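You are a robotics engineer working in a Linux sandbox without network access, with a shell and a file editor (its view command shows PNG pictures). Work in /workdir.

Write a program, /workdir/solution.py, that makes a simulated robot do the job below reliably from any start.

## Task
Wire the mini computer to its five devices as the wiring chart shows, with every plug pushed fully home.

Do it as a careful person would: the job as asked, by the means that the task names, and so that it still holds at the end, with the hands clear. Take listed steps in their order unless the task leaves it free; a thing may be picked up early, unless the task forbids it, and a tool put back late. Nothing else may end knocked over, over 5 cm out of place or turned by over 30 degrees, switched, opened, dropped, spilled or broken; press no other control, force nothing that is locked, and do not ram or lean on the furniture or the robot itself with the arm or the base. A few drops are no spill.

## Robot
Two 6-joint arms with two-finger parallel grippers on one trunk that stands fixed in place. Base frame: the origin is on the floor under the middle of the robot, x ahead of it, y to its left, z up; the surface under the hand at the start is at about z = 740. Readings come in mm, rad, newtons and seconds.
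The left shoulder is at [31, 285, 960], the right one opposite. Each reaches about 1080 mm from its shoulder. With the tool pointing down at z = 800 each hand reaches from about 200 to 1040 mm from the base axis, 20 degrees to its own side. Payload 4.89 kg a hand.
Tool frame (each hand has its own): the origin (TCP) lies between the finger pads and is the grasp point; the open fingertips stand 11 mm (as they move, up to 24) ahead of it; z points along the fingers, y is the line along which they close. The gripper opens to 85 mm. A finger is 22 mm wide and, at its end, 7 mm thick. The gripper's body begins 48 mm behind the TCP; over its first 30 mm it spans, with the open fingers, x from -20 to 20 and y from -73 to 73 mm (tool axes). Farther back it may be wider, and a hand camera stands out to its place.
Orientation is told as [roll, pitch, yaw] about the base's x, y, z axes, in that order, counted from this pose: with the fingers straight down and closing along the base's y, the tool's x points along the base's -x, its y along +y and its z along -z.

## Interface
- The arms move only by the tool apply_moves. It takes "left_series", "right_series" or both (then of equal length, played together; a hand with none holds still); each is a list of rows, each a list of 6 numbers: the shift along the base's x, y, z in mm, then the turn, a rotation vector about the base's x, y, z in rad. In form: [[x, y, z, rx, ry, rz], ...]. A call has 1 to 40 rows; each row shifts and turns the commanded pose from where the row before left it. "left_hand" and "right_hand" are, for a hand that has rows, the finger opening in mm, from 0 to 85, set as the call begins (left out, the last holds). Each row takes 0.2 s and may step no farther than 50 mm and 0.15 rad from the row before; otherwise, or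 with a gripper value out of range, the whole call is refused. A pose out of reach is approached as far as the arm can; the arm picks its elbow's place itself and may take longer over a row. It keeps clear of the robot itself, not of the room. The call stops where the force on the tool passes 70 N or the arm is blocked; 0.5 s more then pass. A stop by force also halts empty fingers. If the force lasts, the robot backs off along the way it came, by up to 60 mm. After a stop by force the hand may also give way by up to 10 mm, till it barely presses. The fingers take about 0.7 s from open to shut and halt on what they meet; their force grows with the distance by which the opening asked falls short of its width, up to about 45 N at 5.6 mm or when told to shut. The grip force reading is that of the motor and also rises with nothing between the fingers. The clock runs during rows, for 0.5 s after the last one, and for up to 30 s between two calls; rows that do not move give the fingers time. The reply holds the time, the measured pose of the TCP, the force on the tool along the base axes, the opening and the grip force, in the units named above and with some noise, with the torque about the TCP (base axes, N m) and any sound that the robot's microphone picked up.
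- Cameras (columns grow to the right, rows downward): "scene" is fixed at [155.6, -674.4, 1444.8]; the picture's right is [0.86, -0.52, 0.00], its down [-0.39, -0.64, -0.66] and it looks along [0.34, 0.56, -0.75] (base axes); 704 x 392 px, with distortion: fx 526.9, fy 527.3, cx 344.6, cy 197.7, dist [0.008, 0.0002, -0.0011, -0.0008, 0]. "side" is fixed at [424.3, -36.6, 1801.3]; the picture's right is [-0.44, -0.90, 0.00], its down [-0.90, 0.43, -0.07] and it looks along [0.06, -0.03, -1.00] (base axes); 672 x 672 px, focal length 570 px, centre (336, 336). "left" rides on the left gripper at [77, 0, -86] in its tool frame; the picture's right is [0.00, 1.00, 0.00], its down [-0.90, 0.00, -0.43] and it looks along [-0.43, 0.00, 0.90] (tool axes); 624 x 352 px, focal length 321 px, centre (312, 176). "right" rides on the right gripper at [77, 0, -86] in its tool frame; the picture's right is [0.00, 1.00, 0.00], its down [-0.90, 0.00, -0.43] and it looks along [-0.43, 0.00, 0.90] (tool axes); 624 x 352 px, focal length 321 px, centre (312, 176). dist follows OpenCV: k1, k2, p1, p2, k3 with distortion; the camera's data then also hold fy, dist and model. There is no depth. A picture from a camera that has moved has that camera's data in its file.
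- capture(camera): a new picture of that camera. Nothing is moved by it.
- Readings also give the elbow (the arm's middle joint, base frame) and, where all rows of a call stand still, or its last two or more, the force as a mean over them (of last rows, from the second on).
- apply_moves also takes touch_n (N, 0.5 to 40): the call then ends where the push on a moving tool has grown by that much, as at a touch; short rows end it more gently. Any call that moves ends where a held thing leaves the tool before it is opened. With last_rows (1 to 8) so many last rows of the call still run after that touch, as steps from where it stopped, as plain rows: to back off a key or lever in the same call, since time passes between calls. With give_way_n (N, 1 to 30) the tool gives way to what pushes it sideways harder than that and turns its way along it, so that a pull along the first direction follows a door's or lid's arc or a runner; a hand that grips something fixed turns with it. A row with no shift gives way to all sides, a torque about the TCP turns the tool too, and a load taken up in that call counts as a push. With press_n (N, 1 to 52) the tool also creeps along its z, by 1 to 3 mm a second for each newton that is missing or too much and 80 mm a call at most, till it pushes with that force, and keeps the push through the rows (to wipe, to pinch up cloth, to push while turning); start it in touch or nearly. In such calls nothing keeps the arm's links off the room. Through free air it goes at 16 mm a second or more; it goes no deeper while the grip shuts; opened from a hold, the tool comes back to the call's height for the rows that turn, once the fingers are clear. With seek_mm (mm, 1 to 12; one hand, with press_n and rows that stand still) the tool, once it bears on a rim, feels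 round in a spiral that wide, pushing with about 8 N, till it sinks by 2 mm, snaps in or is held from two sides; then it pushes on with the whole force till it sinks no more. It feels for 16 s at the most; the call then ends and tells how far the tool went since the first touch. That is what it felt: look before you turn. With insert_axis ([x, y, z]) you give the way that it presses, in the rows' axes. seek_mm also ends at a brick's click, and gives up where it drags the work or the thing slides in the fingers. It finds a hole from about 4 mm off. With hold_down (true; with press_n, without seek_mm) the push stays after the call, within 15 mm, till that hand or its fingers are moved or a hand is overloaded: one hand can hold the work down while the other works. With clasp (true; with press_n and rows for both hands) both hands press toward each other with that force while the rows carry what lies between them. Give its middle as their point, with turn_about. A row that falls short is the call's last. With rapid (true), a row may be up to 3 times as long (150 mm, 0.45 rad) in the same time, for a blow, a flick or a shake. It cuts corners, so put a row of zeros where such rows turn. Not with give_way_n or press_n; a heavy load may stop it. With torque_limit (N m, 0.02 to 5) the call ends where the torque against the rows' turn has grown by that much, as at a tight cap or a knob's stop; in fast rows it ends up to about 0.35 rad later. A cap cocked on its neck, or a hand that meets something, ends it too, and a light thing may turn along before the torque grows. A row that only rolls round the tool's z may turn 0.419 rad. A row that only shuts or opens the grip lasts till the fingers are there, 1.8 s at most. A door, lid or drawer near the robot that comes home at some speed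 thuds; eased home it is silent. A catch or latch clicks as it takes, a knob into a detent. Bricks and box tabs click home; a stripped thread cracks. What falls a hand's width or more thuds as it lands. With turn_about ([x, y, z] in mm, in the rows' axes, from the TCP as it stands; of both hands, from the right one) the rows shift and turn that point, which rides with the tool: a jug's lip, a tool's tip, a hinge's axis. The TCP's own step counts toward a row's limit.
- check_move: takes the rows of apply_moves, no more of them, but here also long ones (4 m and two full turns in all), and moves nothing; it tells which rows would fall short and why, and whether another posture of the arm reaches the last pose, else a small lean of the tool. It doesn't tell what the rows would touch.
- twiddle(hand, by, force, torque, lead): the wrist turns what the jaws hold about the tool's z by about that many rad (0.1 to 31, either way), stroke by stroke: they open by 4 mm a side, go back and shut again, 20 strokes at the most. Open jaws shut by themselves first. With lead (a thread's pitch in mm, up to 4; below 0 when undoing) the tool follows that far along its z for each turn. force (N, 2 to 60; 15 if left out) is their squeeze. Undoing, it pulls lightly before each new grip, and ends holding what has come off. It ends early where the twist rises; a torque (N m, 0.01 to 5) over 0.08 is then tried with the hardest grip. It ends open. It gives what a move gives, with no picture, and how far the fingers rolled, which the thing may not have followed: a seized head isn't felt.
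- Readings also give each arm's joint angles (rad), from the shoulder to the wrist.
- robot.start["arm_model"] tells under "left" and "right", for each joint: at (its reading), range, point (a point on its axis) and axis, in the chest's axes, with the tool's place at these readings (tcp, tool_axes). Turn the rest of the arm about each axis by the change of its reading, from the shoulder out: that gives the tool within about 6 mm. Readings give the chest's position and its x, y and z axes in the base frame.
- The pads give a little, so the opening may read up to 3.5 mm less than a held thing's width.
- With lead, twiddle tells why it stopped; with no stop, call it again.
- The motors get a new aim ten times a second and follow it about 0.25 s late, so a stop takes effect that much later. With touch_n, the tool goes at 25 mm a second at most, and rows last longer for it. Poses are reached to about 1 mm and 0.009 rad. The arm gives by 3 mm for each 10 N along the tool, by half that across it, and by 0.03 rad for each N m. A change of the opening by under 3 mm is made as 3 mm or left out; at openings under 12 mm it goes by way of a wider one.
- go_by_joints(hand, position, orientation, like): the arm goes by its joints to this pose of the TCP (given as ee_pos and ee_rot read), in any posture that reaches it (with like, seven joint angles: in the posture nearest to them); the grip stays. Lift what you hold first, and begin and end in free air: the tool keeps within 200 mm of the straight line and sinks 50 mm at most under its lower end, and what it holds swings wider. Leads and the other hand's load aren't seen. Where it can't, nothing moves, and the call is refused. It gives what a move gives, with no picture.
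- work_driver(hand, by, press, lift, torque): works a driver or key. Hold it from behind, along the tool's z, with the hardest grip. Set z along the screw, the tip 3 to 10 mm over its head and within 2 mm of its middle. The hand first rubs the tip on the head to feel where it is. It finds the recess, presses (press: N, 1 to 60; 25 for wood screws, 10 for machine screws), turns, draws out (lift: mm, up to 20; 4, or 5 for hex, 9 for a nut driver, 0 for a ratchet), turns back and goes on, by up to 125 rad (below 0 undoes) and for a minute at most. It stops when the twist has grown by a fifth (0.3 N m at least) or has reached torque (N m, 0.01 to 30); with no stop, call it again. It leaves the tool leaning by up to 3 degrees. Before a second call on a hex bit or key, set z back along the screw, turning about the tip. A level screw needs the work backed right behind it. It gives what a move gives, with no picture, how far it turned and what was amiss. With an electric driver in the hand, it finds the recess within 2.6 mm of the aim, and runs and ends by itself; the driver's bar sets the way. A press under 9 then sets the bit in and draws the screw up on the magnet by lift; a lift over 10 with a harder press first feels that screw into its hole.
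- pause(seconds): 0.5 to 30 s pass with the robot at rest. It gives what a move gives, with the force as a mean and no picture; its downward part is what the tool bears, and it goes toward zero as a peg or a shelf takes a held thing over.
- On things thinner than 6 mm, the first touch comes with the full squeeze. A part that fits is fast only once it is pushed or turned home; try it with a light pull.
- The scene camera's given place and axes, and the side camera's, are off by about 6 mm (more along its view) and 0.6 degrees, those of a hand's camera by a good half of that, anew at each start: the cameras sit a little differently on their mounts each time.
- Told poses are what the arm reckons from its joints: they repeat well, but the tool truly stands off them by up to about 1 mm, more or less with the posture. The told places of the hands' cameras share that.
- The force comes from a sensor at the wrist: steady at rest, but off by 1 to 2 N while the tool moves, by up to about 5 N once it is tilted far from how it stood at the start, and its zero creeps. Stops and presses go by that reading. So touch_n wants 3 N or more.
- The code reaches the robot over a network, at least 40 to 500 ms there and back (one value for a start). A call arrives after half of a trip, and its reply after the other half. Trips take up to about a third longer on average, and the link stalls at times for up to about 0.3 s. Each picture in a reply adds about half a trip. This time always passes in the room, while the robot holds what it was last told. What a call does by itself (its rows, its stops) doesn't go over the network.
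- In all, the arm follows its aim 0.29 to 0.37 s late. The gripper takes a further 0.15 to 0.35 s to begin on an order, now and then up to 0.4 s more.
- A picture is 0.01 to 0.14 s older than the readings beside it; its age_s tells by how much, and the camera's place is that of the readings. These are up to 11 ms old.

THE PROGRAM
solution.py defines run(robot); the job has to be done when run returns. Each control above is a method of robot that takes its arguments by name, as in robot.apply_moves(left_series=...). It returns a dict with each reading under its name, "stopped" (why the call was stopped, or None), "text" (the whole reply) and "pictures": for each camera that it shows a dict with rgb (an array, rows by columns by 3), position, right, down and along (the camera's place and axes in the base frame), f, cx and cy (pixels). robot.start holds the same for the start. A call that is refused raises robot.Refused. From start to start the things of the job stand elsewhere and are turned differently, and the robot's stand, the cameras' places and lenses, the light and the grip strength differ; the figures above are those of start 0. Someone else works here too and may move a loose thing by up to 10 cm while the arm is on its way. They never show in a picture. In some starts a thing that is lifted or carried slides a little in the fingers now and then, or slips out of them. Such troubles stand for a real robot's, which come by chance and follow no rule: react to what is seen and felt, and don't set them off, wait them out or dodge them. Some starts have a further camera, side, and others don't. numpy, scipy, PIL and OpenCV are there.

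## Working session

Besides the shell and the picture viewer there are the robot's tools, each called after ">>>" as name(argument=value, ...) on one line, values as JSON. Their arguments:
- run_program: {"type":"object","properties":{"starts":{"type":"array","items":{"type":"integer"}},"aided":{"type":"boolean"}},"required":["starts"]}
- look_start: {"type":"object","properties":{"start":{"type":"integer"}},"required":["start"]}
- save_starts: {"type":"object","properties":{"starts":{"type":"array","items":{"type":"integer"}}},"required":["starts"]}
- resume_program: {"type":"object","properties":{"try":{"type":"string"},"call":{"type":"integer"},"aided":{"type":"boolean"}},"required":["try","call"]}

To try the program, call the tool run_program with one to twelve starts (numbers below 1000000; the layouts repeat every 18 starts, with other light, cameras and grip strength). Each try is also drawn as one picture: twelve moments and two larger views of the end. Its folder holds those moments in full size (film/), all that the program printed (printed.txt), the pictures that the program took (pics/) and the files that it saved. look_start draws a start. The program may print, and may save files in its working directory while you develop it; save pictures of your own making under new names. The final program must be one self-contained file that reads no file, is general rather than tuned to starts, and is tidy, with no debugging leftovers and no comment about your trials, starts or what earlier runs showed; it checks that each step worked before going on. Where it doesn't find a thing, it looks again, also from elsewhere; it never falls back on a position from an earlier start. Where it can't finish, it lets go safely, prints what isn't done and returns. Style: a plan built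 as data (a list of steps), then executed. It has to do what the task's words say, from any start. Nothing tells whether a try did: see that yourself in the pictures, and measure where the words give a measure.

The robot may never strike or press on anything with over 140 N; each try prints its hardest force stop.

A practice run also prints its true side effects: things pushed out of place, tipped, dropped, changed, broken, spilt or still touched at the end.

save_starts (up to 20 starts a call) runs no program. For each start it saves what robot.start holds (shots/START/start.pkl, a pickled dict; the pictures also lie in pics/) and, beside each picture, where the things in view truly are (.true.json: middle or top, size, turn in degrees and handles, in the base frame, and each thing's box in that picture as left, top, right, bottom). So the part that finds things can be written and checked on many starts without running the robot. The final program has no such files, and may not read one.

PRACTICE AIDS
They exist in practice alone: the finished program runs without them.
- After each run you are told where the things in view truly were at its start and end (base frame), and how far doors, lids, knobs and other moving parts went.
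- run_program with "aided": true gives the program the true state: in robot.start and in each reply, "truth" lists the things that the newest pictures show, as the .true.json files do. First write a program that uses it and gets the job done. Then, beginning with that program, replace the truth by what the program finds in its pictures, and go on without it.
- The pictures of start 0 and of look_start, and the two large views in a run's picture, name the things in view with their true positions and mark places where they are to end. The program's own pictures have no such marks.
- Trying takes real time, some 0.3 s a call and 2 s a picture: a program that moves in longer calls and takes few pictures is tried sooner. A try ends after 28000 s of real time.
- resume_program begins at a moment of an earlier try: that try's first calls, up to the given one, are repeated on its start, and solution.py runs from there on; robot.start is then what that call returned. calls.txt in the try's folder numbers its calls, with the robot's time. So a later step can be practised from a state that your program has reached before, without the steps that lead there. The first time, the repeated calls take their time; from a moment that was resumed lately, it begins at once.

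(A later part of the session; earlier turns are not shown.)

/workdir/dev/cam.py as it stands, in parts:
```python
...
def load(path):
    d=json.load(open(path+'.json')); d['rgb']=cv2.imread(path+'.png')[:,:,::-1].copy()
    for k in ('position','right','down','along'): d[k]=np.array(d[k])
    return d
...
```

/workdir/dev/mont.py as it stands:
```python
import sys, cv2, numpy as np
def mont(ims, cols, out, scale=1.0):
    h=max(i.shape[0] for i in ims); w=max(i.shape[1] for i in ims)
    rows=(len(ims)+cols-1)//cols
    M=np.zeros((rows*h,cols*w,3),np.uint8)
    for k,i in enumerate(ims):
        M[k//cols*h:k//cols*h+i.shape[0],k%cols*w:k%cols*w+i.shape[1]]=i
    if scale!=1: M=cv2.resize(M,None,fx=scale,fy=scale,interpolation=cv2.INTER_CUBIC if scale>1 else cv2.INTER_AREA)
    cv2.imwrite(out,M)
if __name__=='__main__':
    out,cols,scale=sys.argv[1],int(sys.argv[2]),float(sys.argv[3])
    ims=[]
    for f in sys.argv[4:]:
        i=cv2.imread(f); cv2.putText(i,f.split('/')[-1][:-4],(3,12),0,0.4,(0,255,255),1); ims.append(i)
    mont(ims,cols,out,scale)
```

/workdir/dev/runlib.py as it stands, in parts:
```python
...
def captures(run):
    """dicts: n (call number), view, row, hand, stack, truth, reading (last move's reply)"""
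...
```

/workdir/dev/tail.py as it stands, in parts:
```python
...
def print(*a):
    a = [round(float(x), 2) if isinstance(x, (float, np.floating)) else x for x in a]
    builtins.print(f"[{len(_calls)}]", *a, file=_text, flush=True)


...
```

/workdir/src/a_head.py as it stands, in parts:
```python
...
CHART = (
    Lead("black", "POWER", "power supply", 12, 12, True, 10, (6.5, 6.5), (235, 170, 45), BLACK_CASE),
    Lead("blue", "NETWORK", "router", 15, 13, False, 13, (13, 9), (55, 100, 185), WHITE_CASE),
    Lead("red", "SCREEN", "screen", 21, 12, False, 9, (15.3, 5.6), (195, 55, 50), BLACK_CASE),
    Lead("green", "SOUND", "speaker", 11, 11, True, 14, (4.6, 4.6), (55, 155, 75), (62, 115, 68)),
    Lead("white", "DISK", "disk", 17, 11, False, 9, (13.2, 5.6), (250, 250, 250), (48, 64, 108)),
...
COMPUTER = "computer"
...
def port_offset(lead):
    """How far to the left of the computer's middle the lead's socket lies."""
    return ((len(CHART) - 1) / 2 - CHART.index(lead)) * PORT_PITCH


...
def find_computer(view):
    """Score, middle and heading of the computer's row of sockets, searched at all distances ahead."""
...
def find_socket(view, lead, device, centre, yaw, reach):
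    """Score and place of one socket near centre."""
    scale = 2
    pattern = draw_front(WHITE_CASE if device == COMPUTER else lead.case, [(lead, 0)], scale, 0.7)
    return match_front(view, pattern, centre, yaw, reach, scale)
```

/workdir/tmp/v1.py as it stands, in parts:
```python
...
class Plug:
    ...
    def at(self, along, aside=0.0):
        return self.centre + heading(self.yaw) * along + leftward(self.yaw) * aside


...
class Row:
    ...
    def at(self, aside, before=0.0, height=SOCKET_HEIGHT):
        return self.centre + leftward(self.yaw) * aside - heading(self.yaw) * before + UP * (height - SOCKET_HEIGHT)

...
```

```bash
cd /workdir && cat src/b_plugs.py src/c_hand.py src/c2_survey.py
```

```text
# ---------------------------------------------------------------- finding the plugs

def ramp(values, low, high):
    return np.clip((values - low) / (high - low), 0, 1)


def colour_maps(view, table):
    """For each lead's colour, how surely each pixel has it, judged against the table round it."""
    rgb = np.ascontiguousarray(view.picture["rgb"])
    window = int(30 * view.focal[0] / (view.position[2] - table)) * 2 + 1
    change = logs(cv2.GaussianBlur(rgb.astype(np.float32), (0, 0), 0.6)) - logs(cv2.medianBlur(rgb, min(window, 151)))
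    r, g, b = np.moveaxis(change, 2, 0)
    light, bluer, greener = (r + g + b) / 3, b - r, g - (r + b) / 2
    maps = {"blue": ramp(bluer, 0.5, 0.85) * ramp(-greener, -0.3, -0.2),
            "green": ramp(greener, 0.16, 0.36),
            "red": ramp(-greener, 0.13, 0.3)}
    grey = 1 - np.maximum.reduce(list(maps.values()))
    maps["black"] = grey * ramp(-light + 1.5 * np.clip(bluer, -0.1, 0.1), 0.45, 0.9)
    maps["white"] = grey * ramp(light + np.clip(bluer, -0.2, 0.2), 0.22, 0.48)
    return maps


@dataclass
class Plug:
    """A plug lying on the table: the middle of its body and the way its tip points."""
    lead: Lead
    centre: np.ndarray
    yaw: float
    score: float

    def at(self, along, aside=0.0):
        return self.centre + heading(self.yaw) * along + leftward(self.yaw) * aside


def plug_outline(lead, u, v, slant, tail=10.0):
    """Signed distances from a lying plug's body and tail, as seen along slant (run per rise, in its own axes)."""
    body = np.full(u.shape, np.inf)
    for share in np.linspace(-0.9, 0.9, 7):
        rise = share * lead.height / 2
        width = lead.width * (np.sqrt(1 - share ** 2) if lead.round else 1)
        body = np.minimum(body, box_distance(u - rise * slant[0], v - rise * slant[1], BODY, width, 1.0))
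    behind = -u - BODY / 2
    radius = np.interp(behind, [0, RELIEF, RELIEF + 1], [3.8, 2.8, CORD / 2]) * np.hypot(1, slant[1])
    return body, np.maximum.reduce([np.abs(v) - radius, -behind, behind - RELIEF - tail])


def plug_pattern(lead, slant, scale):
    """Weights that sum to about 1 on a plug of the lead's colour and stay small on a cord or a broad patch."""
    u, v = np.meshgrid(ticks(36, scale), ticks(24, scale))
    body, tail = plug_outline(lead, u, v, slant)
    inside = ramp(-body, -0.5, 1.0)
    trailing = ramp(-tail, -0.5, 0.5) * (body > 1)
    around = ramp(body, 0.0, 1.5) * (body < 5) * (tail > 1.5)
    ahead = (u > 0) & (body > 2) & (np.abs(v) < 3.5)
    return sum(weight * part / part.sum() for weight, part in
               ((0.75, inside), (0.25, trailing), (-0.55, around), (-0.15, ahead))).astype(np.float32)


def fit_plug(view, evidence, lead, centre, yaws, reach, scale):
    """The best place and heading for a plug within reach of centre."""
    sight = view.position - centre
    fits = []
    for yaw in yaws:
        slant = -np.array([sight @ heading(yaw), sight @ leftward(yaw)]) / sight[2]
        patch = view.sample(grid(centre, heading(yaw), leftward(yaw), 36 + reach, 24 + reach, scale), evidence)
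        score, offset = peak(cv2.matchTemplate(patch, plug_pattern(lead, slant, scale), cv2.TM_CCORR))
        fits.append(Plug(lead, centre + (heading(yaw) * offset[0] + leftward(yaw) * offset[1]) / scale, yaw, score))
    return max(fits, key=lambda plug: plug.score)


def find_plugs(view, evidence, lead, points):
    """All that looks like a plug of this lead on a level grid of points, the likeliest first."""
    blobs = cv2.GaussianBlur(view.sample(points, evidence) * view.shows(points), (0, 0), 4)
    found = []
    for _ in range(8):
        row, column = np.unravel_index(np.argmax(blobs), blobs.shape)
        if blobs[row, column] < 0.4:
            break
        plug = fit_plug(view, evidence, lead, points[row, column], deg(np.arange(-180, 180, 12)), 12, 1)
        plug = fit_plug(view, evidence, lead, plug.centre, plug.yaw + deg(np.arange(-8, 9, 1.0)), 3, 2)
        cv2.circle(blobs, (int(column), int(row)), 15, 0, -1)
        if view.shows([plug.at(-BODY), plug.at(BODY / 2 + 3)]).all():
            found.append(plug)
    distinct = []
    for plug in sorted(found, key=lambda plug: -plug.score):
        if all(np.linalg.norm(plug.centre - other.centre) > 16 for other in distinct):
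            distinct.append(plug)
    return distinct


# ---------------------------------------------------------------- moving a hand

FINGERS_DOWN = np.diag([-1.0, 1.0, -1.0])
CAMERA, SIGHT = np.array([77.0, 0.0, -86.0]), np.array([-0.43, 0.0, 0.903])   # in the tool's frame
TIP, FINGER_WIDTH, FINGER_THICKNESS = 24.4, 22.0, 7.0   # TIP: how far nearly shut fingers reach beyond the TCP
HULL = np.array([(x, side * y, z) for side in (-1, 1) for x, y, z in (
    (-11, 20, TIP), (11, 20, TIP), (-19, 40, -25), (19, 40, -25), (-20, 73, -48), (20, 73, -48),
    (-38, 30, -85), (100, 25, -70))], float)


class Setback(Exception):
    """A step did not work out this time."""


@dataclass
class Pose:
    position: np.ndarray
    axes: np.ndarray

    def moved(self, shift):
        return Pose(self.position + shift, self.axes)

    def at_height(self, z):
        return self.moved(UP * (z - self.position[2]))

    def point(self, local):
        return self.position + np.asarray(local) @ self.axes.T

    def step_to(self, other):
        return np.append(other.position - self.position, Rotation.from_matrix(other.axes @ self.axes.T).as_rotvec())


def tool_axes(tilt, yaw):
    """The tool's axes with the fingers leaning ahead by tilt, along the heading yaw."""
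    return Rotation.from_euler("yz", [-tilt, yaw]).as_matrix() @ FINGERS_DOWN


def viewing_pose(target, distance, tilt, yaw):
    axes = tool_axes(tilt, yaw)
    return Pose(target - axes @ (CAMERA + distance * SIGHT), axes)


def fingertip_pose(spot, tilt, yaw):
    """The pose with the middle of the fingertips over spot, and their lowest corner at its height."""
    axes = tool_axes(tilt, yaw)
    return Pose(spot + UP * FINGER_WIDTH / 2 * abs(np.sin(tilt)) - axes[:, 2] * TIP, axes)


class Hand:
    """One arm with its gripper and camera."""

    def __init__(self, robot, name):
        self.robot, self.name = robot, name
        self.side = 1 if name == "left" else -1
        self.reading = robot.start
        self.aim = self.pose
        self.mount = np.zeros(6)
        self.row = None
        self.sockets = {}
        self.heard_snap = False

    @property
    def pose(self):
        turn = Rotation.from_euler("xyz", self.reading[f"{self.name}_ee_rot"]).as_matrix()
        return Pose(np.array(self.reading[f"{self.name}_ee_pos"], float), turn @ FINGERS_DOWN)

    @property
    def opening(self):
        return self.reading[f"{self.name}_opening"]

    def look(self):
        return View(self.robot.capture(camera=self.name)["pictures"][self.name], self.mount)

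    def steps(self, path):
        return [start.step_to(end) for start, end in zip([self.aim] + path, path)]

    def reaches(self, *path):
        rows = [step.tolist() for step in self.steps(list(path))]
        return "would fall short" not in self.robot.check_move(**{f"{self.name}_series": rows})["text"]

    def play(self, rows, opening=None, **options):
        if opening is not None:
            options[f"{self.name}_hand"] = float(opening)
        self.reading = self.robot.apply_moves(**{f"{self.name}_series": rows}, **options)
        self.heard_snap |= "snap" in str(self.reading.get("heard"))
        return self.reading["stopped"]

    def move(self, *path, pace=40.0, opening=None, **options):
        """Go through the poses at pace mm a row; tells whether the last one was reached."""
        rows = []
        for step in self.steps(list(path)):
            count = int(max(np.linalg.norm(step[:3]) / pace, np.linalg.norm(step[3:]) / 0.12)) + 1
            rows += [(step / count).tolist()] * count
        stopped = any(self.play(rows[first:first + 40], opening, **options) for first in range(0, len(rows), 40))
        miss = self.pose.step_to(path[-1])
        arrived = not stopped and np.linalg.norm(miss[:3]) < 3 and np.linalg.norm(miss[3:]) < 0.04
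        self.aim = path[-1] if arrived else self.pose
        return arrived

    def travel(self, goal, opening=None):
        """Go to a pose in free air, crossing the table well above the leads."""
        table = self.row.table if self.row else TABLE_GUESS
        ends = [pose.at_height(max(pose.position[2], table + 90)) for pose in (self.aim, goal)]
        return self.move(*ends, goal, pace=32, opening=opening)

    def grip(self, opening):
        self.play([[0.0] * 6] * 4, opening)

    def press(self, direction, force, **options):
        """Push along direction with that force. The push lasts: ease it off by a press of 1 N."""
        self.play([[0.0] * 6] * 7, press_n=force, insert_axis=direction.tolist(), **options)
        self.aim = self.pose

    def park(self):
        return self.travel(Pose(np.array([450.0, self.side * 600.0, 1030.0]), tool_axes(0, 0)), opening=85)


# ---------------------------------------------------------------- looking over the table

class Survey:
    """A look down at the leads, from over a place that far to the left of the computer and before it."""

    def __init__(self, hand, aside, before=170.0):
        self.row = row = hand.row
        axes = tool_axes(deg(-10), row.yaw)
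        hand.travel(Pose(row.at(aside, before, 360) - axes @ CAMERA, axes), opening=85)
        self.view = hand.look()
        self.maps = colour_maps(self.view, row.table)
        self.points = grid(row.at(aside, 175, CORD), heading(row.yaw), leftward(row.yaw), 165, 340, 1)

    def plugs(self, lead):
        points = self.points + UP * (lead.height / 2 - CORD)
        return [plug for plug in find_plugs(self.view, self.maps[lead.colour], lead, points) if plug.score > 0.5]

    def bare_spots(self, wanted, length):
        """Places for something that reaches length mm ahead and back, the nearest to wanted and the barest first."""
        taken = self.view.sample(self.points, np.maximum.reduce(list(self.maps.values()))) > 0.5
        taken |= ~self.view.shows(self.points)
        taken = cv2.dilate(taken.astype(np.uint8), np.ones((1, 2 * int(length) + 1), np.uint8), borderValue=1)
        room = cv2.distanceTransform(1 - taken, cv2.DIST_L2, 3)[::8, ::8].ravel()
        spots = self.points[::8, ::8].reshape(-1, 3) - UP * CORD
        cost = np.linalg.norm(spots - wanted, axis=1) - 8 * np.minimum(room, 30)
        return (spots[k] for k in np.argsort(cost) if room[k] > 14 and self.row.before(spots[k]) > 45)
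```

```bash
cd /workdir && cat src/d_row.py
```

```text
# ---------------------------------------------------------------- measuring the row of devices

@dataclass
class Row:
    """The upright plane of the devices' fronts. centre is the computer's middle socket."""
    centre: np.ndarray
    yaw: float

    @property
    def table(self):
        return self.centre[2] - SOCKET_HEIGHT

    def at(self, aside, before=0.0, height=SOCKET_HEIGHT):
        return self.centre + leftward(self.yaw) * aside - heading(self.yaw) * before + UP * (height - SOCKET_HEIGHT)

    def aside(self, points):
        return (points - self.centre) @ leftward(self.yaw)

    def before(self, points):
        return (self.centre - points) @ heading(self.yaw)

    def clear_of(self, pose, margin=3.0):
        return self.before(pose.point(HULL)).min() > margin


def adjust(row, table, sightings):
    """The camera's mount, the row and the sockets that best explain the sightings (socket, picture, pixel, place)."""
    first = {socket: place for socket, _, _, place in sightings if socket[1] != COMPUTER}

    def unpack(values):
        fitted = Row(values[6:9], values[9])
        sockets = {(lead, COMPUTER): fitted.at(port_offset(lead)) for lead in CHART}
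        sockets.update({socket: fitted.at(*place) for socket, place in zip(first, values[10:].reshape(-1, 3))})
        return values[:6], fitted, sockets

    def misfit(values):
        mount, fitted, sockets = unpack(values)
        pixels = [(View(picture, mount).project(sockets[socket]) - pixel) / 0.5 for socket, picture, pixel, _ in sightings]
        in_line = (values[10:].reshape(-1, 3)[:, 1:] - [0, SOCKET_HEIGHT]) / 1.5
        return np.concatenate(pixels + [mount[:3] / 3, mount[3:] / 0.005, [(fitted.table - table) / 0.15], in_line.ravel()])

    start = np.concatenate([np.zeros(6), row.centre, [row.yaw]]
                           + [[row.aside(place), 0, SOCKET_HEIGHT] for place in first.values()])
    return unpack(least_squares(misfit, start, loss="soft_l1", x_scale="jac").x)


def sight_ports(view, row):
    """The computer's sockets that a picture shows, as (socket, picture, pixel, place)."""
    found = [(lead,) + find_socket(view, lead, COMPUTER, row.at(port_offset(lead)), row.yaw, (14, 12)) for lead in CHART]
    return [((lead, COMPUTER), view.picture, view.project(place), place) for lead, score, place in found if score > 0.55]


def hue(rgb):
    r, g, b = logs(np.median(np.reshape(rgb, (-1, 3)), axis=0))
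    return np.array([b - r, g - (r + b) / 2])


def sight_devices(view, row, side):
    """The devices' sockets that a picture shows on one side of the computer."""
    ahead = side * row.aside(view.position)
    near, far = max(ahead - 120, port_offset(CHART[0]) + PORT_PITCH), ahead + 120
    middle = side * (near + far) / 2
    cast = hue(view.sample(grid(row.at(middle, 40, 0), leftward(row.yaw), heading(row.yaw), 80, 25, 0.5)))
    found = []
    for lead in CHART:
        score, place = find_socket(view, lead, lead.device, row.at(middle), row.yaw, ((far - near) / 2, 5))
        case = hue(view.sample(grid(place, leftward(row.yaw), UP, *FRAME, 1)[10:-10, 12:-12])) - cast
        found.append((lead, score - 0.3 * np.linalg.norm(case - 0.75 * hue(lead.case)), place))
    return [((lead, lead.device), view.picture, view.project(place), place) for lead, score, place in found
            if score > 0.48 and not any(better > score and np.linalg.norm(other - place) < FRAME[0] for _, better, other in found)]


def find_row(hands):
    """Look ahead from several places till the computer's sockets are seen."""
    for ahead, aside in ((440, 110), (440, 300), (520, 130), (380, 110)):
        for hand in hands:
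            hand.travel(Pose(np.array([ahead, hand.side * (aside + 20), 930.0]), tool_axes(deg(30), 0)), opening=85)
            score, centre, yaw = find_computer(hand.look())
            hand.park()
            if score > 0.62:
                for each in hands:
                    each.row = Row(centre, yaw)
                return
    raise Setback("the computer is not in view")


def feel_table(hand):
    """The table's height, by a light touch on a bare spot."""
    row = hand.row
    survey = Survey(hand, hand.side * 100)
    spot = next(survey.bare_spots(row.at(hand.side * 100, 70, 0), 12), None)
    if spot is None:
        raise Setback("no bare spot on the table")
    hand.travel(fingertip_pose(spot + UP * 15, 0, row.yaw), opening=8)
    if hand.move(hand.aim.moved(-UP * 30), pace=1.5, touch_n=4):
        raise Setback("the table was not felt")
    table = hand.pose.point([0, 0, TIP])[2]
    hand.move(hand.aim.moved(UP * 40))
    return table


def measure(hand):
    """Calibrate the hand's camera, and place the computer's sockets and those of the devices on the hand's side."""
    sightings = []
    for distance, tilt, turn in ((230, 25, 35), (210, 35, 0), (230, 25, -35), (240, 5, 0)):
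        hand.travel(viewing_pose(hand.row.centre, distance, deg(tilt), hand.row.yaw + deg(turn)), opening=85)
        sightings += sight_ports(hand.look(), hand.row)
    if len(sightings) < 12:
        raise Setback("the computer's sockets are not seen well")
    hand.mount, hand.row, _ = adjust(hand.row, hand.row.table, sightings)
    table = feel_table(hand)
    hand.mount, hand.row, _ = adjust(hand.row, table, sightings)
    devices = []
    for aside in (150, 220, 290, 360):
        hand.travel(viewing_pose(hand.row.at(hand.side * aside), 215, deg(25), hand.row.yaw), opening=85)
        devices += sight_devices(hand.look(), hand.row, hand.side)
    confirmed = [one for one in devices
                 if sum(other[0] == one[0] and np.linalg.norm(other[3] - one[3]) < 6 for other in devices) > 1]
    hand.mount, hand.row, hand.sockets = adjust(hand.row, table, sightings + confirmed)
```

```bash
cd /workdir && cat src/e_wire.py; cat dev/tail.py dev/runlib.py dev/show.py
```

```text
# ---------------------------------------------------------------- handling the plugs

TILT = deg(20)       # of the fingers at a socket: it keeps the gripper's body off the devices
SET_BACK = 5.0       # from the front of the plug's body to the fingers
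GAP = 3.5            # between each open finger and what it is to take
ON_BODY = BODY / 2 - SET_BACK - FINGER_WIDTH / 2


@dataclass
class Grip:
    """A way to take a lying plug: along is the fingers' place on its axis, turn the tool's heading from the plug's."""
    tilt: float
    turn: float = 0.0
    along: float = ON_BODY

    def opening(self, lead):
        return (lead.width if self.along > -BODY / 2 - FINGER_WIDTH / 2 else 2 * CORD) + 2 * GAP

    def pose(self, plug, table):
        return fingertip_pose(np.append(plug.at(self.along)[:2], table + 0.8), self.tilt, plug.yaw + self.turn)

    def hover(self, plug, table):
        pose = self.pose(plug, table)
        return Pose(pose.point([-19, 0, -53]), pose.axes)

    def possible(self, hand, plug):
        path = [self.hover(plug, hand.row.table), self.pose(plug, hand.row.table)]
        return (abs(wrap(plug.yaw + self.turn - hand.row.yaw)) < deg(115) and all(map(hand.row.clear_of, path))
                and hand.reaches(path[0].moved(UP * 50), *path))


@dataclass
class Hold:
    """A plug in the fingers. front is the middle of its body's front, in the tool's frame."""
    lead: Lead
    grip: Grip
    front: np.ndarray
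    firm: bool

    def pose(self, front, yaw):
        axes = tool_axes(self.grip.tilt, wrap(yaw + self.grip.turn))
        return Pose(front - axes @ self.front, axes)


def clutter(view, maps, plug, table, along, inner, outer):
    """The area of other cords along the fingers' width, between inner and outer mm from the plug's axis."""
    points = grid(np.append(plug.at(along)[:2], table + 2 * CORD), heading(plug.yaw), leftward(plug.yaw),
                  FINGER_WIDTH / 2 + 2, outer, 2)
    others = view.sample(points, np.maximum.reduce([maps[lead.colour] for lead in CHART if lead != plug.lead]))
    return float(((others > 0.9) & (np.abs((points - plug.centre) @ leftward(plug.yaw)) >= inner)).sum() / 4)


def inspect(hand, plug, grip):
    """Hover over the plug and find it again, closely."""
    lead = plug.lead
    for _ in range(3):
        if not hand.travel(grip.hover(plug, hand.row.table), opening=85):
            raise Setback("the hand does not get over the plug")
        view = hand.look()
        maps = colour_maps(view, hand.row.table)
        seen = fit_plug(view, maps[lead.colour], lead, plug.centre, plug.yaw + deg(np.arange(-30, 31, 5)), 16, 1)
        seen = fit_plug(view, maps[lead.colour], lead, seen.centre, seen.yaw + deg(np.arange(-5, 5.1, 0.5)), 3, 3)
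        print("   inspect", seen)
        if seen.score < 0.5 or not grip.possible(hand, seen):
            break
        if np.linalg.norm(seen.centre - plug.centre) < 10 and abs(seen.yaw - plug.yaw) < deg(15):
            return seen, view, maps
        plug = seen
    raise Setback("the plug is not where it was")


def pick(hand, plug, grip):
    lead = plug.lead
    pose = grip.pose(plug, hand.row.table)
    hand.move(pose.moved(UP * 50), pace=12, opening=grip.opening(lead))
    hand.move(pose, pace=4, touch_n=4)
    short = hand.pose.position[2] - pose.position[2]
    hand.grip(0)
    print("   grasp short", round(short, 1), "opening", hand.opening)
    firm = short < 2.2 and -1.5 < hand.opening - lead.width < 1.0
    return Hold(lead, grip, (plug.at(BODY / 2) - hand.pose.position) @ hand.pose.axes * [1, 0, 1], firm)


def carry(hand, goal, height):
    """Take the held plug to goal by way of that height; it ends early if the cord pulls or the plug slips out."""
    return hand.move(hand.aim.at_height(height), goal.at_height(height), goal, pace=10, touch_n=9)


def let_go(hand):
    hand.grip(min(max(hand.opening, 8) + 2 * GAP + 2, 85))
    hand.move(hand.aim.moved(UP * 20), hand.aim.moved(UP * 50 - heading(hand.row.yaw) * 15), pace=10)


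def lay_ready(hand, hold, plug, survey):
    """Draw the held plug to a bare spot where it is easy to take, pointing toward the devices."""
    row, lead = hand.row, hold.lead
    off = wrap(plug.yaw - row.yaw)
    yaw = row.yaw + (np.sign(off) * deg(80) if hold.grip.turn else np.clip(off, -0.4, 0.4))
    for spot in survey.bare_spots(plug.centre - heading(plug.yaw) * 20, 20):
        laid = Plug(lead, spot + UP * lead.height / 2, yaw, 1.0)
        goal = hold.pose(laid.at(BODY / 2), yaw)
        spare = Plug(lead, laid.centre - heading(row.yaw) * 12, yaw, 1.0)
        if row.clear_of(goal) and Grip(TILT).possible(hand, spare):
            print("   lay ready", hold.grip, laid)
            far = np.linalg.norm(spot - plug.centre) > 70
            carry(hand, goal.moved(UP * 5), goal.position[2] + (25 if far else 6))
            hand.move(hand.aim.at_height(goal.position[2]), pace=2, touch_n=4)
            break
    let_go(hand)


def insert(hand, hold, socket):
    row, lead = hand.row, hold.lead
    ahead = heading(row.yaw)

    def depth():
        return lead.pin - row.before(hand.pose.point(hold.front))

    ready = hold.pose(socket - ahead * (lead.pin + 15), row.yaw)
    arrived = carry(hand, ready, ready.position[2] + 24)
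    if hand.opening < lead.width - 3.5:
        raise Setback("the plug slipped out")
    if arrived:
        hand.look()
        hand.heard_snap = False
        hand.move(hold.pose(socket, row.yaw), pace=2, touch_n=4)
        touched = depth()
        hand.press(ahead, 14)
        print("   touch", touched, "14N", depth(), hand.heard_snap)
        if not hand.heard_snap and depth() < min(touched + 1.5, 4.0):
            hand.press(ahead, 1)
            hand.look()
            hand.press(ahead, 10, seek_mm=6)
            print("   seek", depth(), hand.reading["stopped"], hand.pose.step_to(hold.pose(socket, row.yaw)) * [1, 1, 1, 57, 57, 57])
            hand.move(hold.pose(hand.pose.point(hold.front), row.yaw), pace=2)
        for force in (28, 40, 52):
            if not hand.heard_snap:
                hand.press(ahead, force)
                print("   press", force, depth(), hand.heard_snap)
        hand.press(ahead, 1)
        if hand.heard_snap:
            let_go(hand)
            return
        hand.look()
        hand.move(hand.aim.moved(-ahead * 50), pace=5)
    hand.move(hand.aim.at_height(ready.position[2] - SOCKET_HEIGHT + lead.height / 2), pace=4, touch_n=4)
    raise Setback("the plug did not go home" if arrived else "the cord is caught")


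def take(hand, plug, survey, attempt):
    """A firm hold on the plug; or None if the plug had to be laid ready first."""
    lead, table = plug.lead, hand.row.table
    grips = [Grip(TILT)] + [Grip(deg(tilt), turn) for turn in (0, np.pi) for tilt in (0, -10, 10, -20, 20)]
    grip = next((grip for grip in grips if grip.possible(hand, plug)), None)
    if grip is None:
        raise Setback("the plug lies out of reach")
    plug, view, maps = inspect(hand, plug, grip)
    between = clutter(view, maps, plug, table, grip.along, 0, grip.opening(lead) / 2 + 1)
    print("   clutter", between, clutter(view, maps, plug, table, grip.along, 0, grip.opening(lead) / 2 + 8))
    if between > 20:
        def trouble(other):
            half = other.opening(lead) / 2
            return (clutter(view, maps, plug, table, other.along, half - 2, half + FINGER_THICKNESS + 1)
                    + clutter(view, maps, plug, table, other.along, 0, half) / 3 + abs(other.along) / 2)

        others = [Grip(tilt, grip.turn, along) for along in (ON_BODY, -26, -34, -42, -50) for tilt in [min(grip.tilt, deg(5))]]
        others = sorted((other for other in others if other.possible(hand, plug)), key=trouble) or [grip]
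        print("   stations", [(o.along, trouble(o)) for o in others])
        grip = others[attempt // 2 % len(others)]
    hold = pick(hand, plug, grip)
    if hold.firm and grip is grips[0]:
        return hold
    lay_ready(hand, hold, plug, survey)
    return None


def connect(hands, lead, seated):
    hand = next((hand for hand in hands if (lead, lead.device) in hand.sockets), None)
    if hand is None:
        raise Setback(f"the {lead.device} was not found")
    for other in hands:
        if other is not hand and other.aim.position[1] * other.side < 590:
            other.park()
    row = hand.row
    attempt = 0
    while attempt < 6:
        free = [(lead, device) for device in (COMPUTER, lead.device) if (lead, device) not in seated]
        if not free:
            return
        try:
            middle = np.mean([row.aside(hand.sockets[lead, device]) for device in (COMPUTER, lead.device)])
            plugs = []
            for aside, before in ((middle, 170), (middle + hand.side * 150, 250), (middle - hand.side * 150, 250), (middle, 120)):
                survey = Survey(hand, aside, before)
                plugs = [plug for plug in survey.plugs(lead) if not any(
                    np.linalg.norm(survey.view.project(plug.centre) - survey.view.project(hand.sockets[socket] - heading(row.yaw) * 14)) < 20
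                    for socket in seated if socket[0] == lead)][:len(free)]
                print("  survey", plugs)
                if len(plugs) == len(free):
                    break
            if not plugs:
                raise Setback("no plug in view")
            plugs.sort(key=lambda plug: row.aside(plug.centre))
            free.sort(key=lambda socket: row.aside(hand.sockets[socket]))
            pairs = [(plugs[0], free[0], -1), (plugs[-1], free[-1], 1)]
            plug, socket, _ = max(pairs, key=lambda pair: pair[2] * (row.aside(hand.sockets[pair[1]]) - row.aside(pair[0].centre)))
            attempt += 1
            hold = take(hand, plug, survey, attempt - 1)
            if hold:
                insert(hand, hold, hand.sockets[socket])
                seated.add(socket)
                attempt = 0
                print("seated", socket)
        except Setback as setback:
            print("setback:", lead, setback)
            attempt += 0 if plugs else 2
            let_go(hand)


def cord_course(hand, lead):
    """Where the lead's cord will hang once both plugs are in."""
    row = hand.row
    ends = [row.aside(hand.sockets[lead, device]) for device in (COMPUTER, lead.device)]
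    half = abs(ends[1] - ends[0]) / 2
    depth = np.sqrt(max((LEAD_LENGTH / 2) ** 2 - half ** 2, 0))
    return np.array([row.at(np.mean(ends) + half * np.cos(t), BODY + RELIEF + depth * np.sin(t) ** 1.3, CORD)
                     for t in np.linspace(0, np.pi, 80)])


def best_order(hands):
    """The order of the leads in which the fewest plugs have to be taken from under another cord."""
    plugs, courses, covering = {}, {}, {}
    for hand in hands:
        survey = Survey(hand, hand.side * 170)
        for lead in CHART:
            if (lead, lead.device) in hand.sockets:
                plugs[lead], courses[lead] = survey.plugs(lead)[:2], cord_course(hand, lead)
                for other in CHART:
                    only = {colour: seen * (colour == other.colour) for colour, seen in survey.maps.items()}
                    covering[other, lead] = sum(min(1, clutter(survey.view, only, plug, hand.row.table, 0, 0, lead.width / 2 + 8) / 50)
                                                for plug in plugs[lead]) + 0.5 * (2 - len(plugs[lead]))
        hand.park()

    def cost(first, later):
        near = [np.linalg.norm(courses[first] - plug.centre, axis=1).min() for plug in plugs[later]]
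        return 1.5 * covering[later, first] + sum(ramp(-distance, -35, -15) for distance in near)

    costs = {pair: cost(*pair) for pair in permutations(plugs, 2)}
    print({pair: round(float(c), 1) for pair, c in costs.items() if c > 0.05})
    return min(permutations(plugs), key=lambda order: sum(costs[pair] for pair in combinations(order, 2)))


def run(robot):
    hands = [Hand(robot, "left"), Hand(robot, "right")]
    hands[1].park()
    find_row(hands)
    for hand in hands:
        measure(hand)
        print(hand.name, hand.mount, hand.row.centre, {k[0]: v for k, v in hand.sockets.items() if k[1] != COMPUTER})
        hand.park()
    seated = set()
    order = best_order(hands)
    print("order", order)
    for lead in order:
        connect(hands, lead, seated)
    for hand in hands:
        hand.park()
    for hand in hands:
        Survey(hand, hand.side * 140, 90)
        hand.park()
    print("RESULT", len(seated))


# ================================================================ DEV ONLY
import builtins, pickle, time, traceback
np.set_printoptions(precision=1, suppress=True, linewidth=220)
_run = run
_text = open("log.txt", "w")
_calls = []


def print(*a):
    a = [round(float(x), 2) if isinstance(x, (float, np.floating)) else x for x in a]
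    builtins.print(f"[{len(_calls)}]", *a, file=_text, flush=True)


Plug.__repr__ = lambda p: f"<{p.lead} {p.centre} {np.degrees(p.yaw):.0f}deg {p.score:.2f}>"


class _Spy:
    def __init__(self, robot):
        self._robot, self.start, self.Refused = robot, robot.start, robot.Refused

    def __getattr__(self, name):
        def call(**kw):
            reply = getattr(self._robot, name)(**kw)
            keep = {k: v for k, v in reply.items() if k != "pictures"}
            keep["pictures"] = {c: {k: v for k, v in p.items() if k != "rgb"} for c, p in reply.get("pictures", {}).items()}
            import inspect as _i
            stack = [f.function for f in _i.stack(0)[1:7]]
            _calls.append(dict(name=name, args=kw, reply=keep, stack=stack, mounts={h.name: (h.mount, h.row and (h.row.centre, h.row.yaw)) for h in _hands}))
            stack = [f for f in stack if f not in ("play", "<genexpr>", "move")]
            if reply.get("stopped") and name != "check_move" and not (stack[0] in ("insert", "feel_table") and "as much as was asked" in reply["stopped"]):
                print("      stop:", "<".join(stack[:2]), reply["stopped"][:110])
            for line in reply.get("text", "").splitlines():
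                if line.startswith("heard") and "snap" not in line:
                    print("      ", line)
            return reply
        return call


_hands = []
_init = Hand.__init__


def _new_init(self, *a):
    _init(self, *a)
    _hands.append(self)


Hand.__init__ = _new_init


_insert = insert


def insert(hand, hold, socket):
    look = hand.look

    def spy_look():
        view = look()
        lead = hold.lead
        T = [t for t in _calls[-1]["reply"].get("truth", []) if t["name"].startswith(lead.colour) and "plug" in t["name"]]
        front = hand.pose.point(hold.front)
        if T:
            t = min(T, key=lambda t: np.linalg.norm(np.array(t["centre"]) - front))
            print("      true-believed", np.array(t["centre"]) + heading(deg(t["yaw"] + 90)) * (19 - lead.pin / 2) - front, "yaw", t["yaw"] + 90, "tilt", t["tilt"], "open", hand.opening)
        _calls[-1]["hold"] = (lead.colour, hold.front, socket)
        return view

    hand.look = spy_look
    try:
        return _insert(hand, hold, socket)
    finally:
        del hand.look


def run(robot):
    t0 = time.time()
    try:
        _run(_Spy(robot))
    except Exception:
        print(traceback.format_exc())
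    pickle.dump(_calls, open("calls.pkl", "wb"))
    print("real", round(time.time() - t0), "sim", _hands[0].reading["time"], _hands[1].reading["time"])
    _text.close()
    lines = open("log.txt").read().splitlines()
    builtins.print(sum("setback" in l for l in lines), "setbacks;", *[l[:120] for l in lines[-2:]])
import sys,pickle,glob,os
sys.path.insert(0,'/workdir/dev')
from mont import mont
exec(''.join(open(f).read() for f in sorted(glob.glob('/workdir/src/*.py'),key=lambda f:os.path.basename(f).replace('c2_','cz_'))))
np.set_printoptions(precision=1,suppress=True,linewidth=200)
def captures(run):
    """dicts: n (call number), view, row, hand, stack, truth, reading (last move's reply)"""
    C=pickle.load(open(f'{run}/calls.pkl','rb'))
    files=[f for f in sorted(glob.glob(f'{run}/pics/*.png'),key=lambda f:int(os.path.basename(f).split('_')[0])) if not os.path.basename(f).startswith('000_')]
    out=[];k=0;last=None
    for n,c in enumerate(C,1):
        if c['name']=='apply_moves': last=c['reply']
        if c['name']!='capture': continue
        h=c['args']['camera']; p=dict(c['reply']['pictures'][h]); p['rgb']=cv2.imread(files[k])[:,:,::-1].copy(); k+=1
        m,r=c['mounts'].get(h,(np.zeros(6),None))
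        out.append(dict(n=n,view=View(p,m),row=Row(*r) if r else None,hand=h,stack=c['stack'],truth=c['reply'].get('truth',[]),reading=last,file=files[k-1]))
    return out
COL=dict(red=(0,0,255),green=(0,255,0),blue=(255,80,0),white=(255,255,255),black=(160,0,160))
def paint(M):
    return np.clip(sum(M[k][...,None]*np.array(c,np.float32) for k,c in COL.items()),0,255).astype(np.uint8)
def true_plugs(c,lead):
    return [Plug(lead,np.array(t['centre'])+heading(deg(t['yaw']+90))*(5-lead.pin/2),deg(t['yaw']+90),t['tilt']) for t in c['truth'] if t['name'].startswith(lead.colour) and 'plug' in t['name']]
def label(i,t):
    i=np.ascontiguousarray(i); cv2.putText(i,str(t),(3,14),0,0.5,(0,255,255),1); return i
exec(open('/workdir/dev/runlib.py').read())
# usage: show.py cols scale run:n[,n..][:m] ...   (m = add colour maps, c = crop)
cols,scale=int(sys.argv[1]),float(sys.argv[2]); ims=[]
for a in sys.argv[3:]:
    p=a.split(':'); run=glob.glob(f'/workdir/runs/{p[0].replace("/","_start")}')[0]; cs=captures(run); fl=p[2] if len(p)>2 else ''
    for part in p[1].split(','):
        if '-' in part:
            lo,hi=map(int,part.split('-')); sel=[c for c in cs if lo<=c['n']<=hi and ('s' not in fl or c['stack'][1]=='__init__') and ('i' not in fl or c['stack'][1]=='inspect')]
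        else: sel=[min(cs,key=lambda c:abs(c['n']-int(part)))]
        for c in sel:
            v=c['view']; im=[v.picture['rgb'][:,:,::-1]]
            if 'm' in fl: im.append(paint(colour_maps(v,c['row'].table)))
            for i in im:
                if 'c' in fl: i=i[20:260,192:432]
                ims.append(label(i[::-1,::-1].copy(),f"{p[0]}:{c['n']}"))
mont(ims,cols,'/workdir/tmp/m.png',scale)
```

View /workdir/start0/pics/000_scene.png

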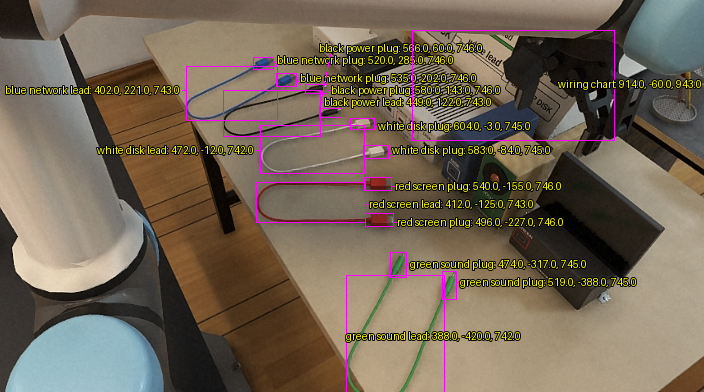

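```bash
cd /workdir && ls start0/pics shots/3 shots/3/pics; cat runs/010_start14/log.txt; cat runs/010_start4/log.txt | head -120; cat dev/mont.py
```

```text
shots/3:
pics
start.pkl

shots/3/pics:
000_left.json
000_left.png
000_left.true.json
000_right.json
000_right.png
000_right.true.json
000_scene.json
000_scene.png
000_scene.true.json
000_side.json
000_side.png
000_side.true.json

start0/pics:
000_left.json
000_left.png
000_right.json
000_right.png
000_scene.json
000_scene.png
000_side.json
000_side.png
[25] left [ 1.4  4.5 12.  -0.  -0.   0. ] [555.3  39.8 774.2] {black: array([555.6, 210. , 774.1]), blue: array([555.5, 305.2, 774. ])}
[34] Traceback (most recent call last):
  File "solution.py", line 902, in run
    _run(_Spy(robot))
    ~~~~^^^^^^^^^^^^^
  File "solution.py", line 809, in run
    measure(hand)
    ~~~~~~~^^^^^^
  File "solution.py", line 539, in measure
    raise Setback("the computer's sockets are not seen well")
<run_path>.Setback: the computer's sockets are not seen well

[34] real 61 sim 56.6 71.1
[28] left [ 1.1  6.1 -2.8  0.   0.   0. ] [555.3 -59.7 773.8] {black: array([555. , 110.3, 774. ]), blue: array([554.9, 205.3, 774. ])}
[50] right [ 1.3 -1.7  4.3  0.   0.   0. ] [554.3 -60.2 774.1] {green: array([ 553.9, -310.2,  774.3]), white: array([ 554. , -220.4,  774.4]), red: array([ 554.6, -390.1,  774. ])}
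[57] {(black, white): 1.0, (blue, black): 1.0, (red, green): 2.0, (red, white): 1.0, (green, red): 1.5, (white, red): 2.0, (white, green): 0.7}
[57] order (green, red, white, black, blue)
[59]   survey [<green [ 391.2 -230.6  745.6] 13deg 0.96>, <green [ 410.7 -311.5  745.6] 13deg 0.90>]
[62]    inspect <green [ 391.3 -231.2  745.6] 13deg 0.97>
[63]    clutter 96.75 109.75
[68]    stations [(-50, 98.08333333333334), (-42, 115.16666666666667), (-2.0, 116.91666666666667), (-34, 134.08333333333331), (-26, 139.58333333333331)]
[71]    grasp short 1.0 opening 4.0
[72]    lay ready Grip(tilt=np.float64(0.08726646259971647), turn=0.0, along=-50) <green [ 366.4 -193.3  745.6] 13deg 1.00>
[78]   survey [<green [ 365.3 -191.3  745.6] 15deg 0.91>, <green [ 410.6 -311.5  745.6] 13deg 0.90>]
[81]    inspect <green [ 365.5 -191.9  745.6] 15deg 0.96>
[82]    clutter 0.0 0.0
[85]    grasp short 0.5 opening 10.8
[87]       true-believed [ 0.5 -0.1  0.1] yaw 0.0 tilt 90 open 10.8
[89]    touch 4.72 14N 9.45 False
[90]    press 28 14.54 True
[93] seated (green, 'computer')
[95]   survey [<green [ 422.4 -317.8  745.6] -40deg 0.93>]
[98]    inspect <green [ 422.1 -318.5  745.6] -39deg 0.94>
[99]    clutter 0.0 0.0
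[102]    grasp short 1.2 opening 10.8
[104]       true-believed [ 0.2 -0.4  0.1] yaw 0.0 tilt 90 open 10.8
[106]    touch 1.65 14N 9.12 False
[107]    press 28 14.65 True
[110] seated (green, 'speaker')
[112]   survey [<red [ 478.4 -219.6  746.1] -2deg 0.91>, <red [ 498.2 -137.3  746.1] 2deg 0.88>]
[115]    inspect <red [ 477.7 -220.9  746.1] -3deg 0.97>
[116]    clutter 0.0 0.0
[119]    grasp short 2.2 opening 21.2
[120]    lay ready Grip(tilt=np.float64(0.3490658503988659), turn=0.0, along=-2.0) <red [ 438.4 -181.2  746.1] -3deg 1.00>
[126]   survey [<red [ 441.3 -183.1  746.1] 3deg 0.91>, <red [ 498.3 -137.3  746.1] 2deg 0.90>]
[129]    inspect <red [ 441.2 -184.3  746.1] 2deg 0.95>
[130]    clutter 0.0 2.5
[133]    grasp short 0.6 opening 20.9
[135]       true-believed [-0.2 -0.4 -0.3] yaw 0.0 tilt 89 open 20.9
[137]    touch 1.54 14N 4.39 False
[138]    press 28 9.79 True
[141] seated (red, 'screen')
[143]   survey [<red [ 498.1 -138.4  746.1] 22deg 0.92>]
[146]    inspect <red [ 498.  -139.1  746.1] 22deg 0.96>
[147]    clutter 0.0 0.0
[150]    grasp short 0.8 opening 21.2
[152]       true-believed [ 0.8 -0.2 -0.2] yaw 0.0 tilt 90 open 20.9
[154]    touch -0.07 14N 4.39 False
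[155]    press 28 8.57 True
[158] seated (red, 'computer')
[160]   survey [<white [495.8  20.6 745.6] 9deg 0.74>, <white [500.4 -65.  745.6] 6deg 0.66>]
[163]    inspect <white [501.  -66.1 745.6] 5deg 0.66>
[164]    clutter 110.25 110.25
[169]    stations [(-42, 21.0), (-50, 25.0), (-34, 34.16666666666667), (-2.0, 42.75), (-26, 73.33333333333334)]
[171]       stop: pick<take stopped in row 13 (right hand): the force on the tool changed by as much as was asked; the commanded pose now 
[172]    grasp short 1.7 opening 2.0
[173]    lay ready Grip(tilt=np.float64(0.08726646259971647), turn=0.0, along=-42) <white [470.2 -24.4 745.6] 5deg 1.00>
[179]   survey [<white [471.8 -24.8 745.6] 11deg 0.84>, <white [495.4  20.3 745.6] 9deg 0.79>]
[182]    inspect <white [477.2 -25.1 745.6] 11deg 0.80>
[183]    clutter 0.0 0.0
[186]    grasp short -0.2 opening 16.7
[188]       true-believed [-6.9  0.2 -0.5] yaw 0.0 tilt 90 open 16.7
[190]    touch 7.51 14N 7.53 False
[191]    press 28 7.54 False
[192]    press 40 7.53 False
[193]    press 52 7.57 False
[195]       true-believed [-6.3  0.1 -0.5] yaw -1.0 tilt 91 open 17.3
[197] setback: white the plug did not go home
[201]   survey [<white [ 483.4 -220.1  745.6] -18deg 0.86>, <white [495.   18.7 745.6] 20deg 0.79>]
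[204]    inspect <white [ 483.8 -220.5  745.6] -18deg 0.86>
[205]    clutter 0.0 0.0
[208]    grasp short 1.1 opening 16.7
[210]       true-believed [-1.1 -0.4  0.5] yaw 0.0 tilt 87 open 16.7
[212]    touch 1.95 14N 5.3 False
[213]    press 28 10.09 True
[216] seated (white, 'disk')
[218]   survey [<white [494.8  18.9 745.6] 19deg 0.79>]
[221]    inspect <white [496.1  16.8 745.6] 17deg 0.82>
[222]    clutter 0.0 0.0
[225]    grasp short 1.9 opening 16.7
[227]       true-believed [-2.6 -0.3 -0. ] yaw 0.0 tilt 90 open 16.7
[229]    touch 3.3 14N 7.09 False
[230]    press 28 11.72 True
[233] seated (white, 'computer')
[236]   survey [<black [402.4 -22.  745.8] -3deg 0.78>, <black [382.6 -37.7 745.8] -150deg 0.71>]
[239]    inspect <black [401.5 -22.6 745.8] -3deg 0.73>
[240]    clutter 1.0 2.75
[242]       stop: pick<take stopped in row 12 (left hand): the force on the tool changed by as much as was asked; the commanded pose now l
[243]    grasp short 11.1 opening 0.0
[244]    lay ready Grip(tilt=np.float64(0.3490658503988659), turn=0.0, along=-2.0) <black [383.2  21.  745.8] -3deg 1.00>
[250]   survey [<black [402.2 -21.6 745.8] -2deg 0.77>, <black [381.9 -37.1 745.8] -150deg 0.72>]
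[253]    inspect <black [401.3 -22.5 745.8] -3deg 0.72>
[254]    clutter 1.75 2.5
[256]       stop: pick<take stopped in row 12 (left hand): the force on the tool changed by as much as was asked; the commanded pose now l
[257]    grasp short 11.3 opening 0.0
[258]    lay ready Grip(tilt=np.float64(0.3490658503988659), turn=0.0, along=-2.0) <black [383.2  21.  745.8] -3deg 1.00>
[264]   survey [<black [402.4 -21.3 745.8] -2deg 0.78>, <black [382.  -37.  745.8] -149deg 0.72>]
[267]    inspect <black [401.4 -22.4 745.8] -4deg 0.72>
[268]    clutter 1.75 2.25
[270]       stop: pick<take stopped in row 12 (left hand): the force on the tool changed by as much as was asked; the commanded pose now l
[271]    grasp short 10.8 opening 0.0
[272]    lay ready Grip(tilt=np.float64(0.3490658503988659), turn=0.0, along=-2.0) <black [383.2  21.  745.8] -3deg 1.00>
[278]   survey [<black [402.1 -21.6 745.8] -3deg 0.76>, <black [382.1 -36.6 745.8] -149deg 0.71>]
[281]    inspect <black [401.3 -22.5 745.8] -4deg 0.73>
[282]    clutter 2.25 4.0
[284]       stop: pick<take stopped in row 13 (left hand): the force on the tool changed by as much as was asked; the commanded pose now l
[285]    grasp short 11.0 opening 0.0
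[286]    lay ready Grip(tilt=np.float64(0.3490658503988659), turn=0.0, along=-2.0) <black [383.2  21.  745.8] -3deg 1.00>
[292]   survey [<black [402.4 -21.7 745.8] -3deg 0.76>, <black [381.9 -37.1 745.8] -150deg 0.71>]
[295]    inspect <black [401.2 -22.5 745.8] -4deg 0.73>
[296]    clutter 1.75 2.5
[298]       stop: pick<take stopped in row 12 (left hand): the force on the tool changed by as much as was asked; the commanded pose now l
[299]    grasp short 10.9 opening 0.0
[300]    lay ready Grip(tilt=np.float64(0.3490658503988659), turn=0.0, along=-2.0) <black [383.2  21.  745.8] -3deg 1.00>
[306]   survey [<black [402.2 -21.3 745.8] -3deg 0.78>, <black [381.8 -36.5 745.8] -150deg 0.72>]
[309]    inspect <black [401.5 -22.6 745.8] -4deg 0.73>
[310]    clutter 2.5 3.25
[312]       stop: pick<take stopped in row 12 (left hand): the force on the tool changed by as much as was asked; the commanded pose now l
[313]    grasp short 10.9 opening 0.0
[314]    lay ready Grip(tilt=np.float64(0.3490658503988659), turn=0.0, along=-2.0) <black [383.2  21.  745.8] -3deg 1.00>
[320]   survey [<blue [462.3 228.9 746.3] 20deg 0.85>, <blue [488.8 148.8 746.3] 19deg 0.84>]
[323]    inspect <blue [488.2 147.7 746.3] 18deg 0.93>
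[324]    clutter 0.0 0.0
import sys, cv2, numpy as np
def mont(ims, cols, out, scale=1.0):
    h=max(i.shape[0] for i in ims); w=max(i.shape[1] for i in ims)
    rows=(len(ims)+cols-1)//cols
    M=np.zeros((rows*h,cols*w,3),np.uint8)
    for k,i in enumerate(ims):
        M[k//cols*h:k//cols*h+i.shape[0],k%cols*w:k%cols*w+i.shape[1]]=i
    if scale!=1: M=cv2.resize(M,None,fx=scale,fy=scale,interpolation=cv2.INTER_CUBIC if scale>1 else cv2.INTER_AREA)
    cv2.imwrite(out,M)
if __name__=='__main__':
    out,cols,scale=sys.argv[1],int(sys.argv[2]),float(sys.argv[3])
    ims=[]
    for f in sys.argv[4:]:
        i=cv2.imread(f); cv2.putText(i,f.split('/')[-1][:-4],(3,12),0,0.4,(0,255,255),1); ims.append(i)
    mont(ims,cols,out,scale)
```

```bash
cd /workdir && cat > tmp/t14.py <<'E'
exec(open('/workdir/dev/runlib.py').read())
run='/workdir/runs/010_start14'
C=pickle.load(open(run+'/calls.pkl','rb'))
for n,c in enumerate(C,1):
    r=c['reply']
    if n>22: print(n,c['name'],c['stack'][:4],r.get('right_ee_pos'),r.get('right_ee_rot'),r.get('stopped'))
for c in captures(run):
    if c['stack'][1]=='find_row':
        print(c['n'],find_computer(c['view']))
    if c['stack'][1]=='measure':
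        row=c['row']
        print(c['n'],c['hand'],row.centre,np.degrees(row.yaw),[ (round(s,2),p) for s,p in [find_socket(c['view'],l,COMPUTER,row.at(port_offset(l)),row.yaw,(14,12)) for l in CHART]])
E
python3 tmp/t14.py
```

```text
23 capture ['look', 'measure', 'run', 'run'] None None None
24 apply_moves ['play', '<genexpr>', 'move', 'travel'] [450.7, -600.0, 1029.7] [-0.002, 0.0, 0.0] None
25 capture ['look', 'measure', 'run', 'run'] None None None
26 apply_moves ['play', '<genexpr>', 'move', 'travel'] [450.6, -600.0, 1029.7] [-0.002, 0.0, 0.0] None
27 apply_moves ['play', '<genexpr>', 'move', 'travel'] [484.1, -3.8, 877.8] [-0.004, -0.438, 0.612] None
28 capture ['look', 'measure', 'run', 'run'] None None None
29 apply_moves ['play', '<genexpr>', 'move', 'travel'] [472.7, 36.8, 853.9] [0.0, -0.611, -0.002] None
30 capture ['look', 'measure', 'run', 'run'] None None None
31 apply_moves ['play', '<genexpr>', 'move', 'travel'] [484.3, 77.3, 878.0] [-0.002, -0.435, -0.607] None
32 capture ['look', 'measure', 'run', 'run'] None None None
33 apply_moves ['play', '<genexpr>', 'move', 'travel'] [505.0, 36.9, 905.1] [0.002, -0.084, -0.006] None
34 capture ['look', 'measure', 'run', 'run'] None None None
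3 (0.9259658455848694, array([542.5,  37.4, 777.2]), np.float64(0.0))
6 left [542.5  37.4 777.2] 0.0 [(0.07, array([542.5, 106.1, 768. ])), (0.86, array([542.5,  67.1, 781.5])), (0.89, array([542.5,  28.8, 782.3])), (0.79, array([542.5, -10.2, 782.3])), (0.96, array([542.5, -49.1, 782.2]))]
8 left [542.5  37.4 777.2] 0.0 [(0.94, array([542.5, 117.7, 776.6])), (0.96, array([542.5,  77.8, 776.6])), (0.95, array([542.5,  37.7, 776.6])), (0.91, array([542.5,  -2.4, 776.5])), (0.97, array([542.5, -42.6, 776.4]))]
10 left [542.5  37.4 777.2] 0.0 [(0.91, array([542.5, 125.2, 780.5])), (0.94, array([542.5,  85.6, 780.4])), (0.94, array([542.5,  46. , 780.1])), (0.88, array([542.5,   6.2, 780. ])), (0.0, array([542.5, -37. , 765.2]))]
12 left [542.5  37.4 777.2] 0.0 [(0.87, array([542.5, 115.4, 788. ])), (0.88, array([542.5,  76.6, 788. ])), (0.86, array([542.5,  37.8, 787.9])), (0.78, array([542.5,  -1.2, 787.9])), (0.95, array([542.5, -40.2, 787.7]))]
19 left [555.3  39.7 774.2] -0.18956087573356092 [(0.94, array([555.6, 119.8, 773.8])), (0.96, array([555.4,  79.7, 773.8])), (0.93, array([555.3,  39.7, 773.7])), (0.0, array([555.2,  13.7, 786.2])), (0.0, array([555.1, -26.3, 786.2]))]
21 left [555.3  39.7 774.2] -0.18956087573356092 [(0.93, array([555.6, 119.5, 773.5])), (0.07, array([555.5,  89.5, 763.3])), (0.0, array([555.4,  53.7, 786.2])), (0.0, array([555.2,  13.7, 786.2])), (-0.0, array([555.1, -26.3, 786.2]))]
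23 left [555.3  39.7 774.2] -0.18956087573356092 [(0.0, array([555.6, 133.7, 786.2])), (-0.0, array([555.5,  93.7, 786.2])), (-0.0, array([555.4,  53.7, 786.2])), (0.0, array([555.2,  13.7, 786.2])), (-0.0, array([555.1, -26.3, 786.2]))]
25 left [555.3  39.7 774.2] -0.18956087573356092 [(0.0, array([555.6, 133.7, 786.2])), (0.0, array([555.5,  93.7, 786.2])), (0.0, array([555.4,  53.7, 786.2])), (-0.0, array([555.2,  13.7, 786.2])), (0.0, array([555.1, -26.3, 786.2]))]
28 right [542.5  37.4 777.2] 0.0 [(0.1, array([542.5, 106.6, 770.5])), (0.17, array([542.5,  69.2, 784.1])), (0.75, array([542.5,  32.9, 788.1])), (0.54, array([542.5,  -4.4, 787.7])), (0.94, array([542.5, -42.2, 788.2]))]
30 right [542.5  37.4 777.2] 0.0 [(0.81, array([542.5, 116.4, 782.9])), (0.82, array([542.5,  78.5, 783.1])), (0.76, array([542.5,  40.7, 783.2])), (0.57, array([542.5,   2.5, 783. ])), (0.94, array([542.5, -35.4, 783.4]))]
32 right [542.5  37.4 777.2] 0.0 [(0.76, array([542.5, 122.7, 787.5])), (0.78, array([542.5,  85.5, 787.8])), (0.75, array([542.5,  47.8, 788.1])), (0.17, array([542.5,  10. , 776.3])), (0.07, array([542.5, -28.6, 772. ]))]
34 right [542.5  37.4 777.2] 0.0 [(0.27, array([542.5, 121.2, 765.9])), (0.32, array([542.5,  78.9, 765.2])), (0.31, array([542.5,  31.3, 765.9])), (0.21, array([542.5,   1.4, 766.7])), (0.55, array([542.5, -44.6, 766.2]))]
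```

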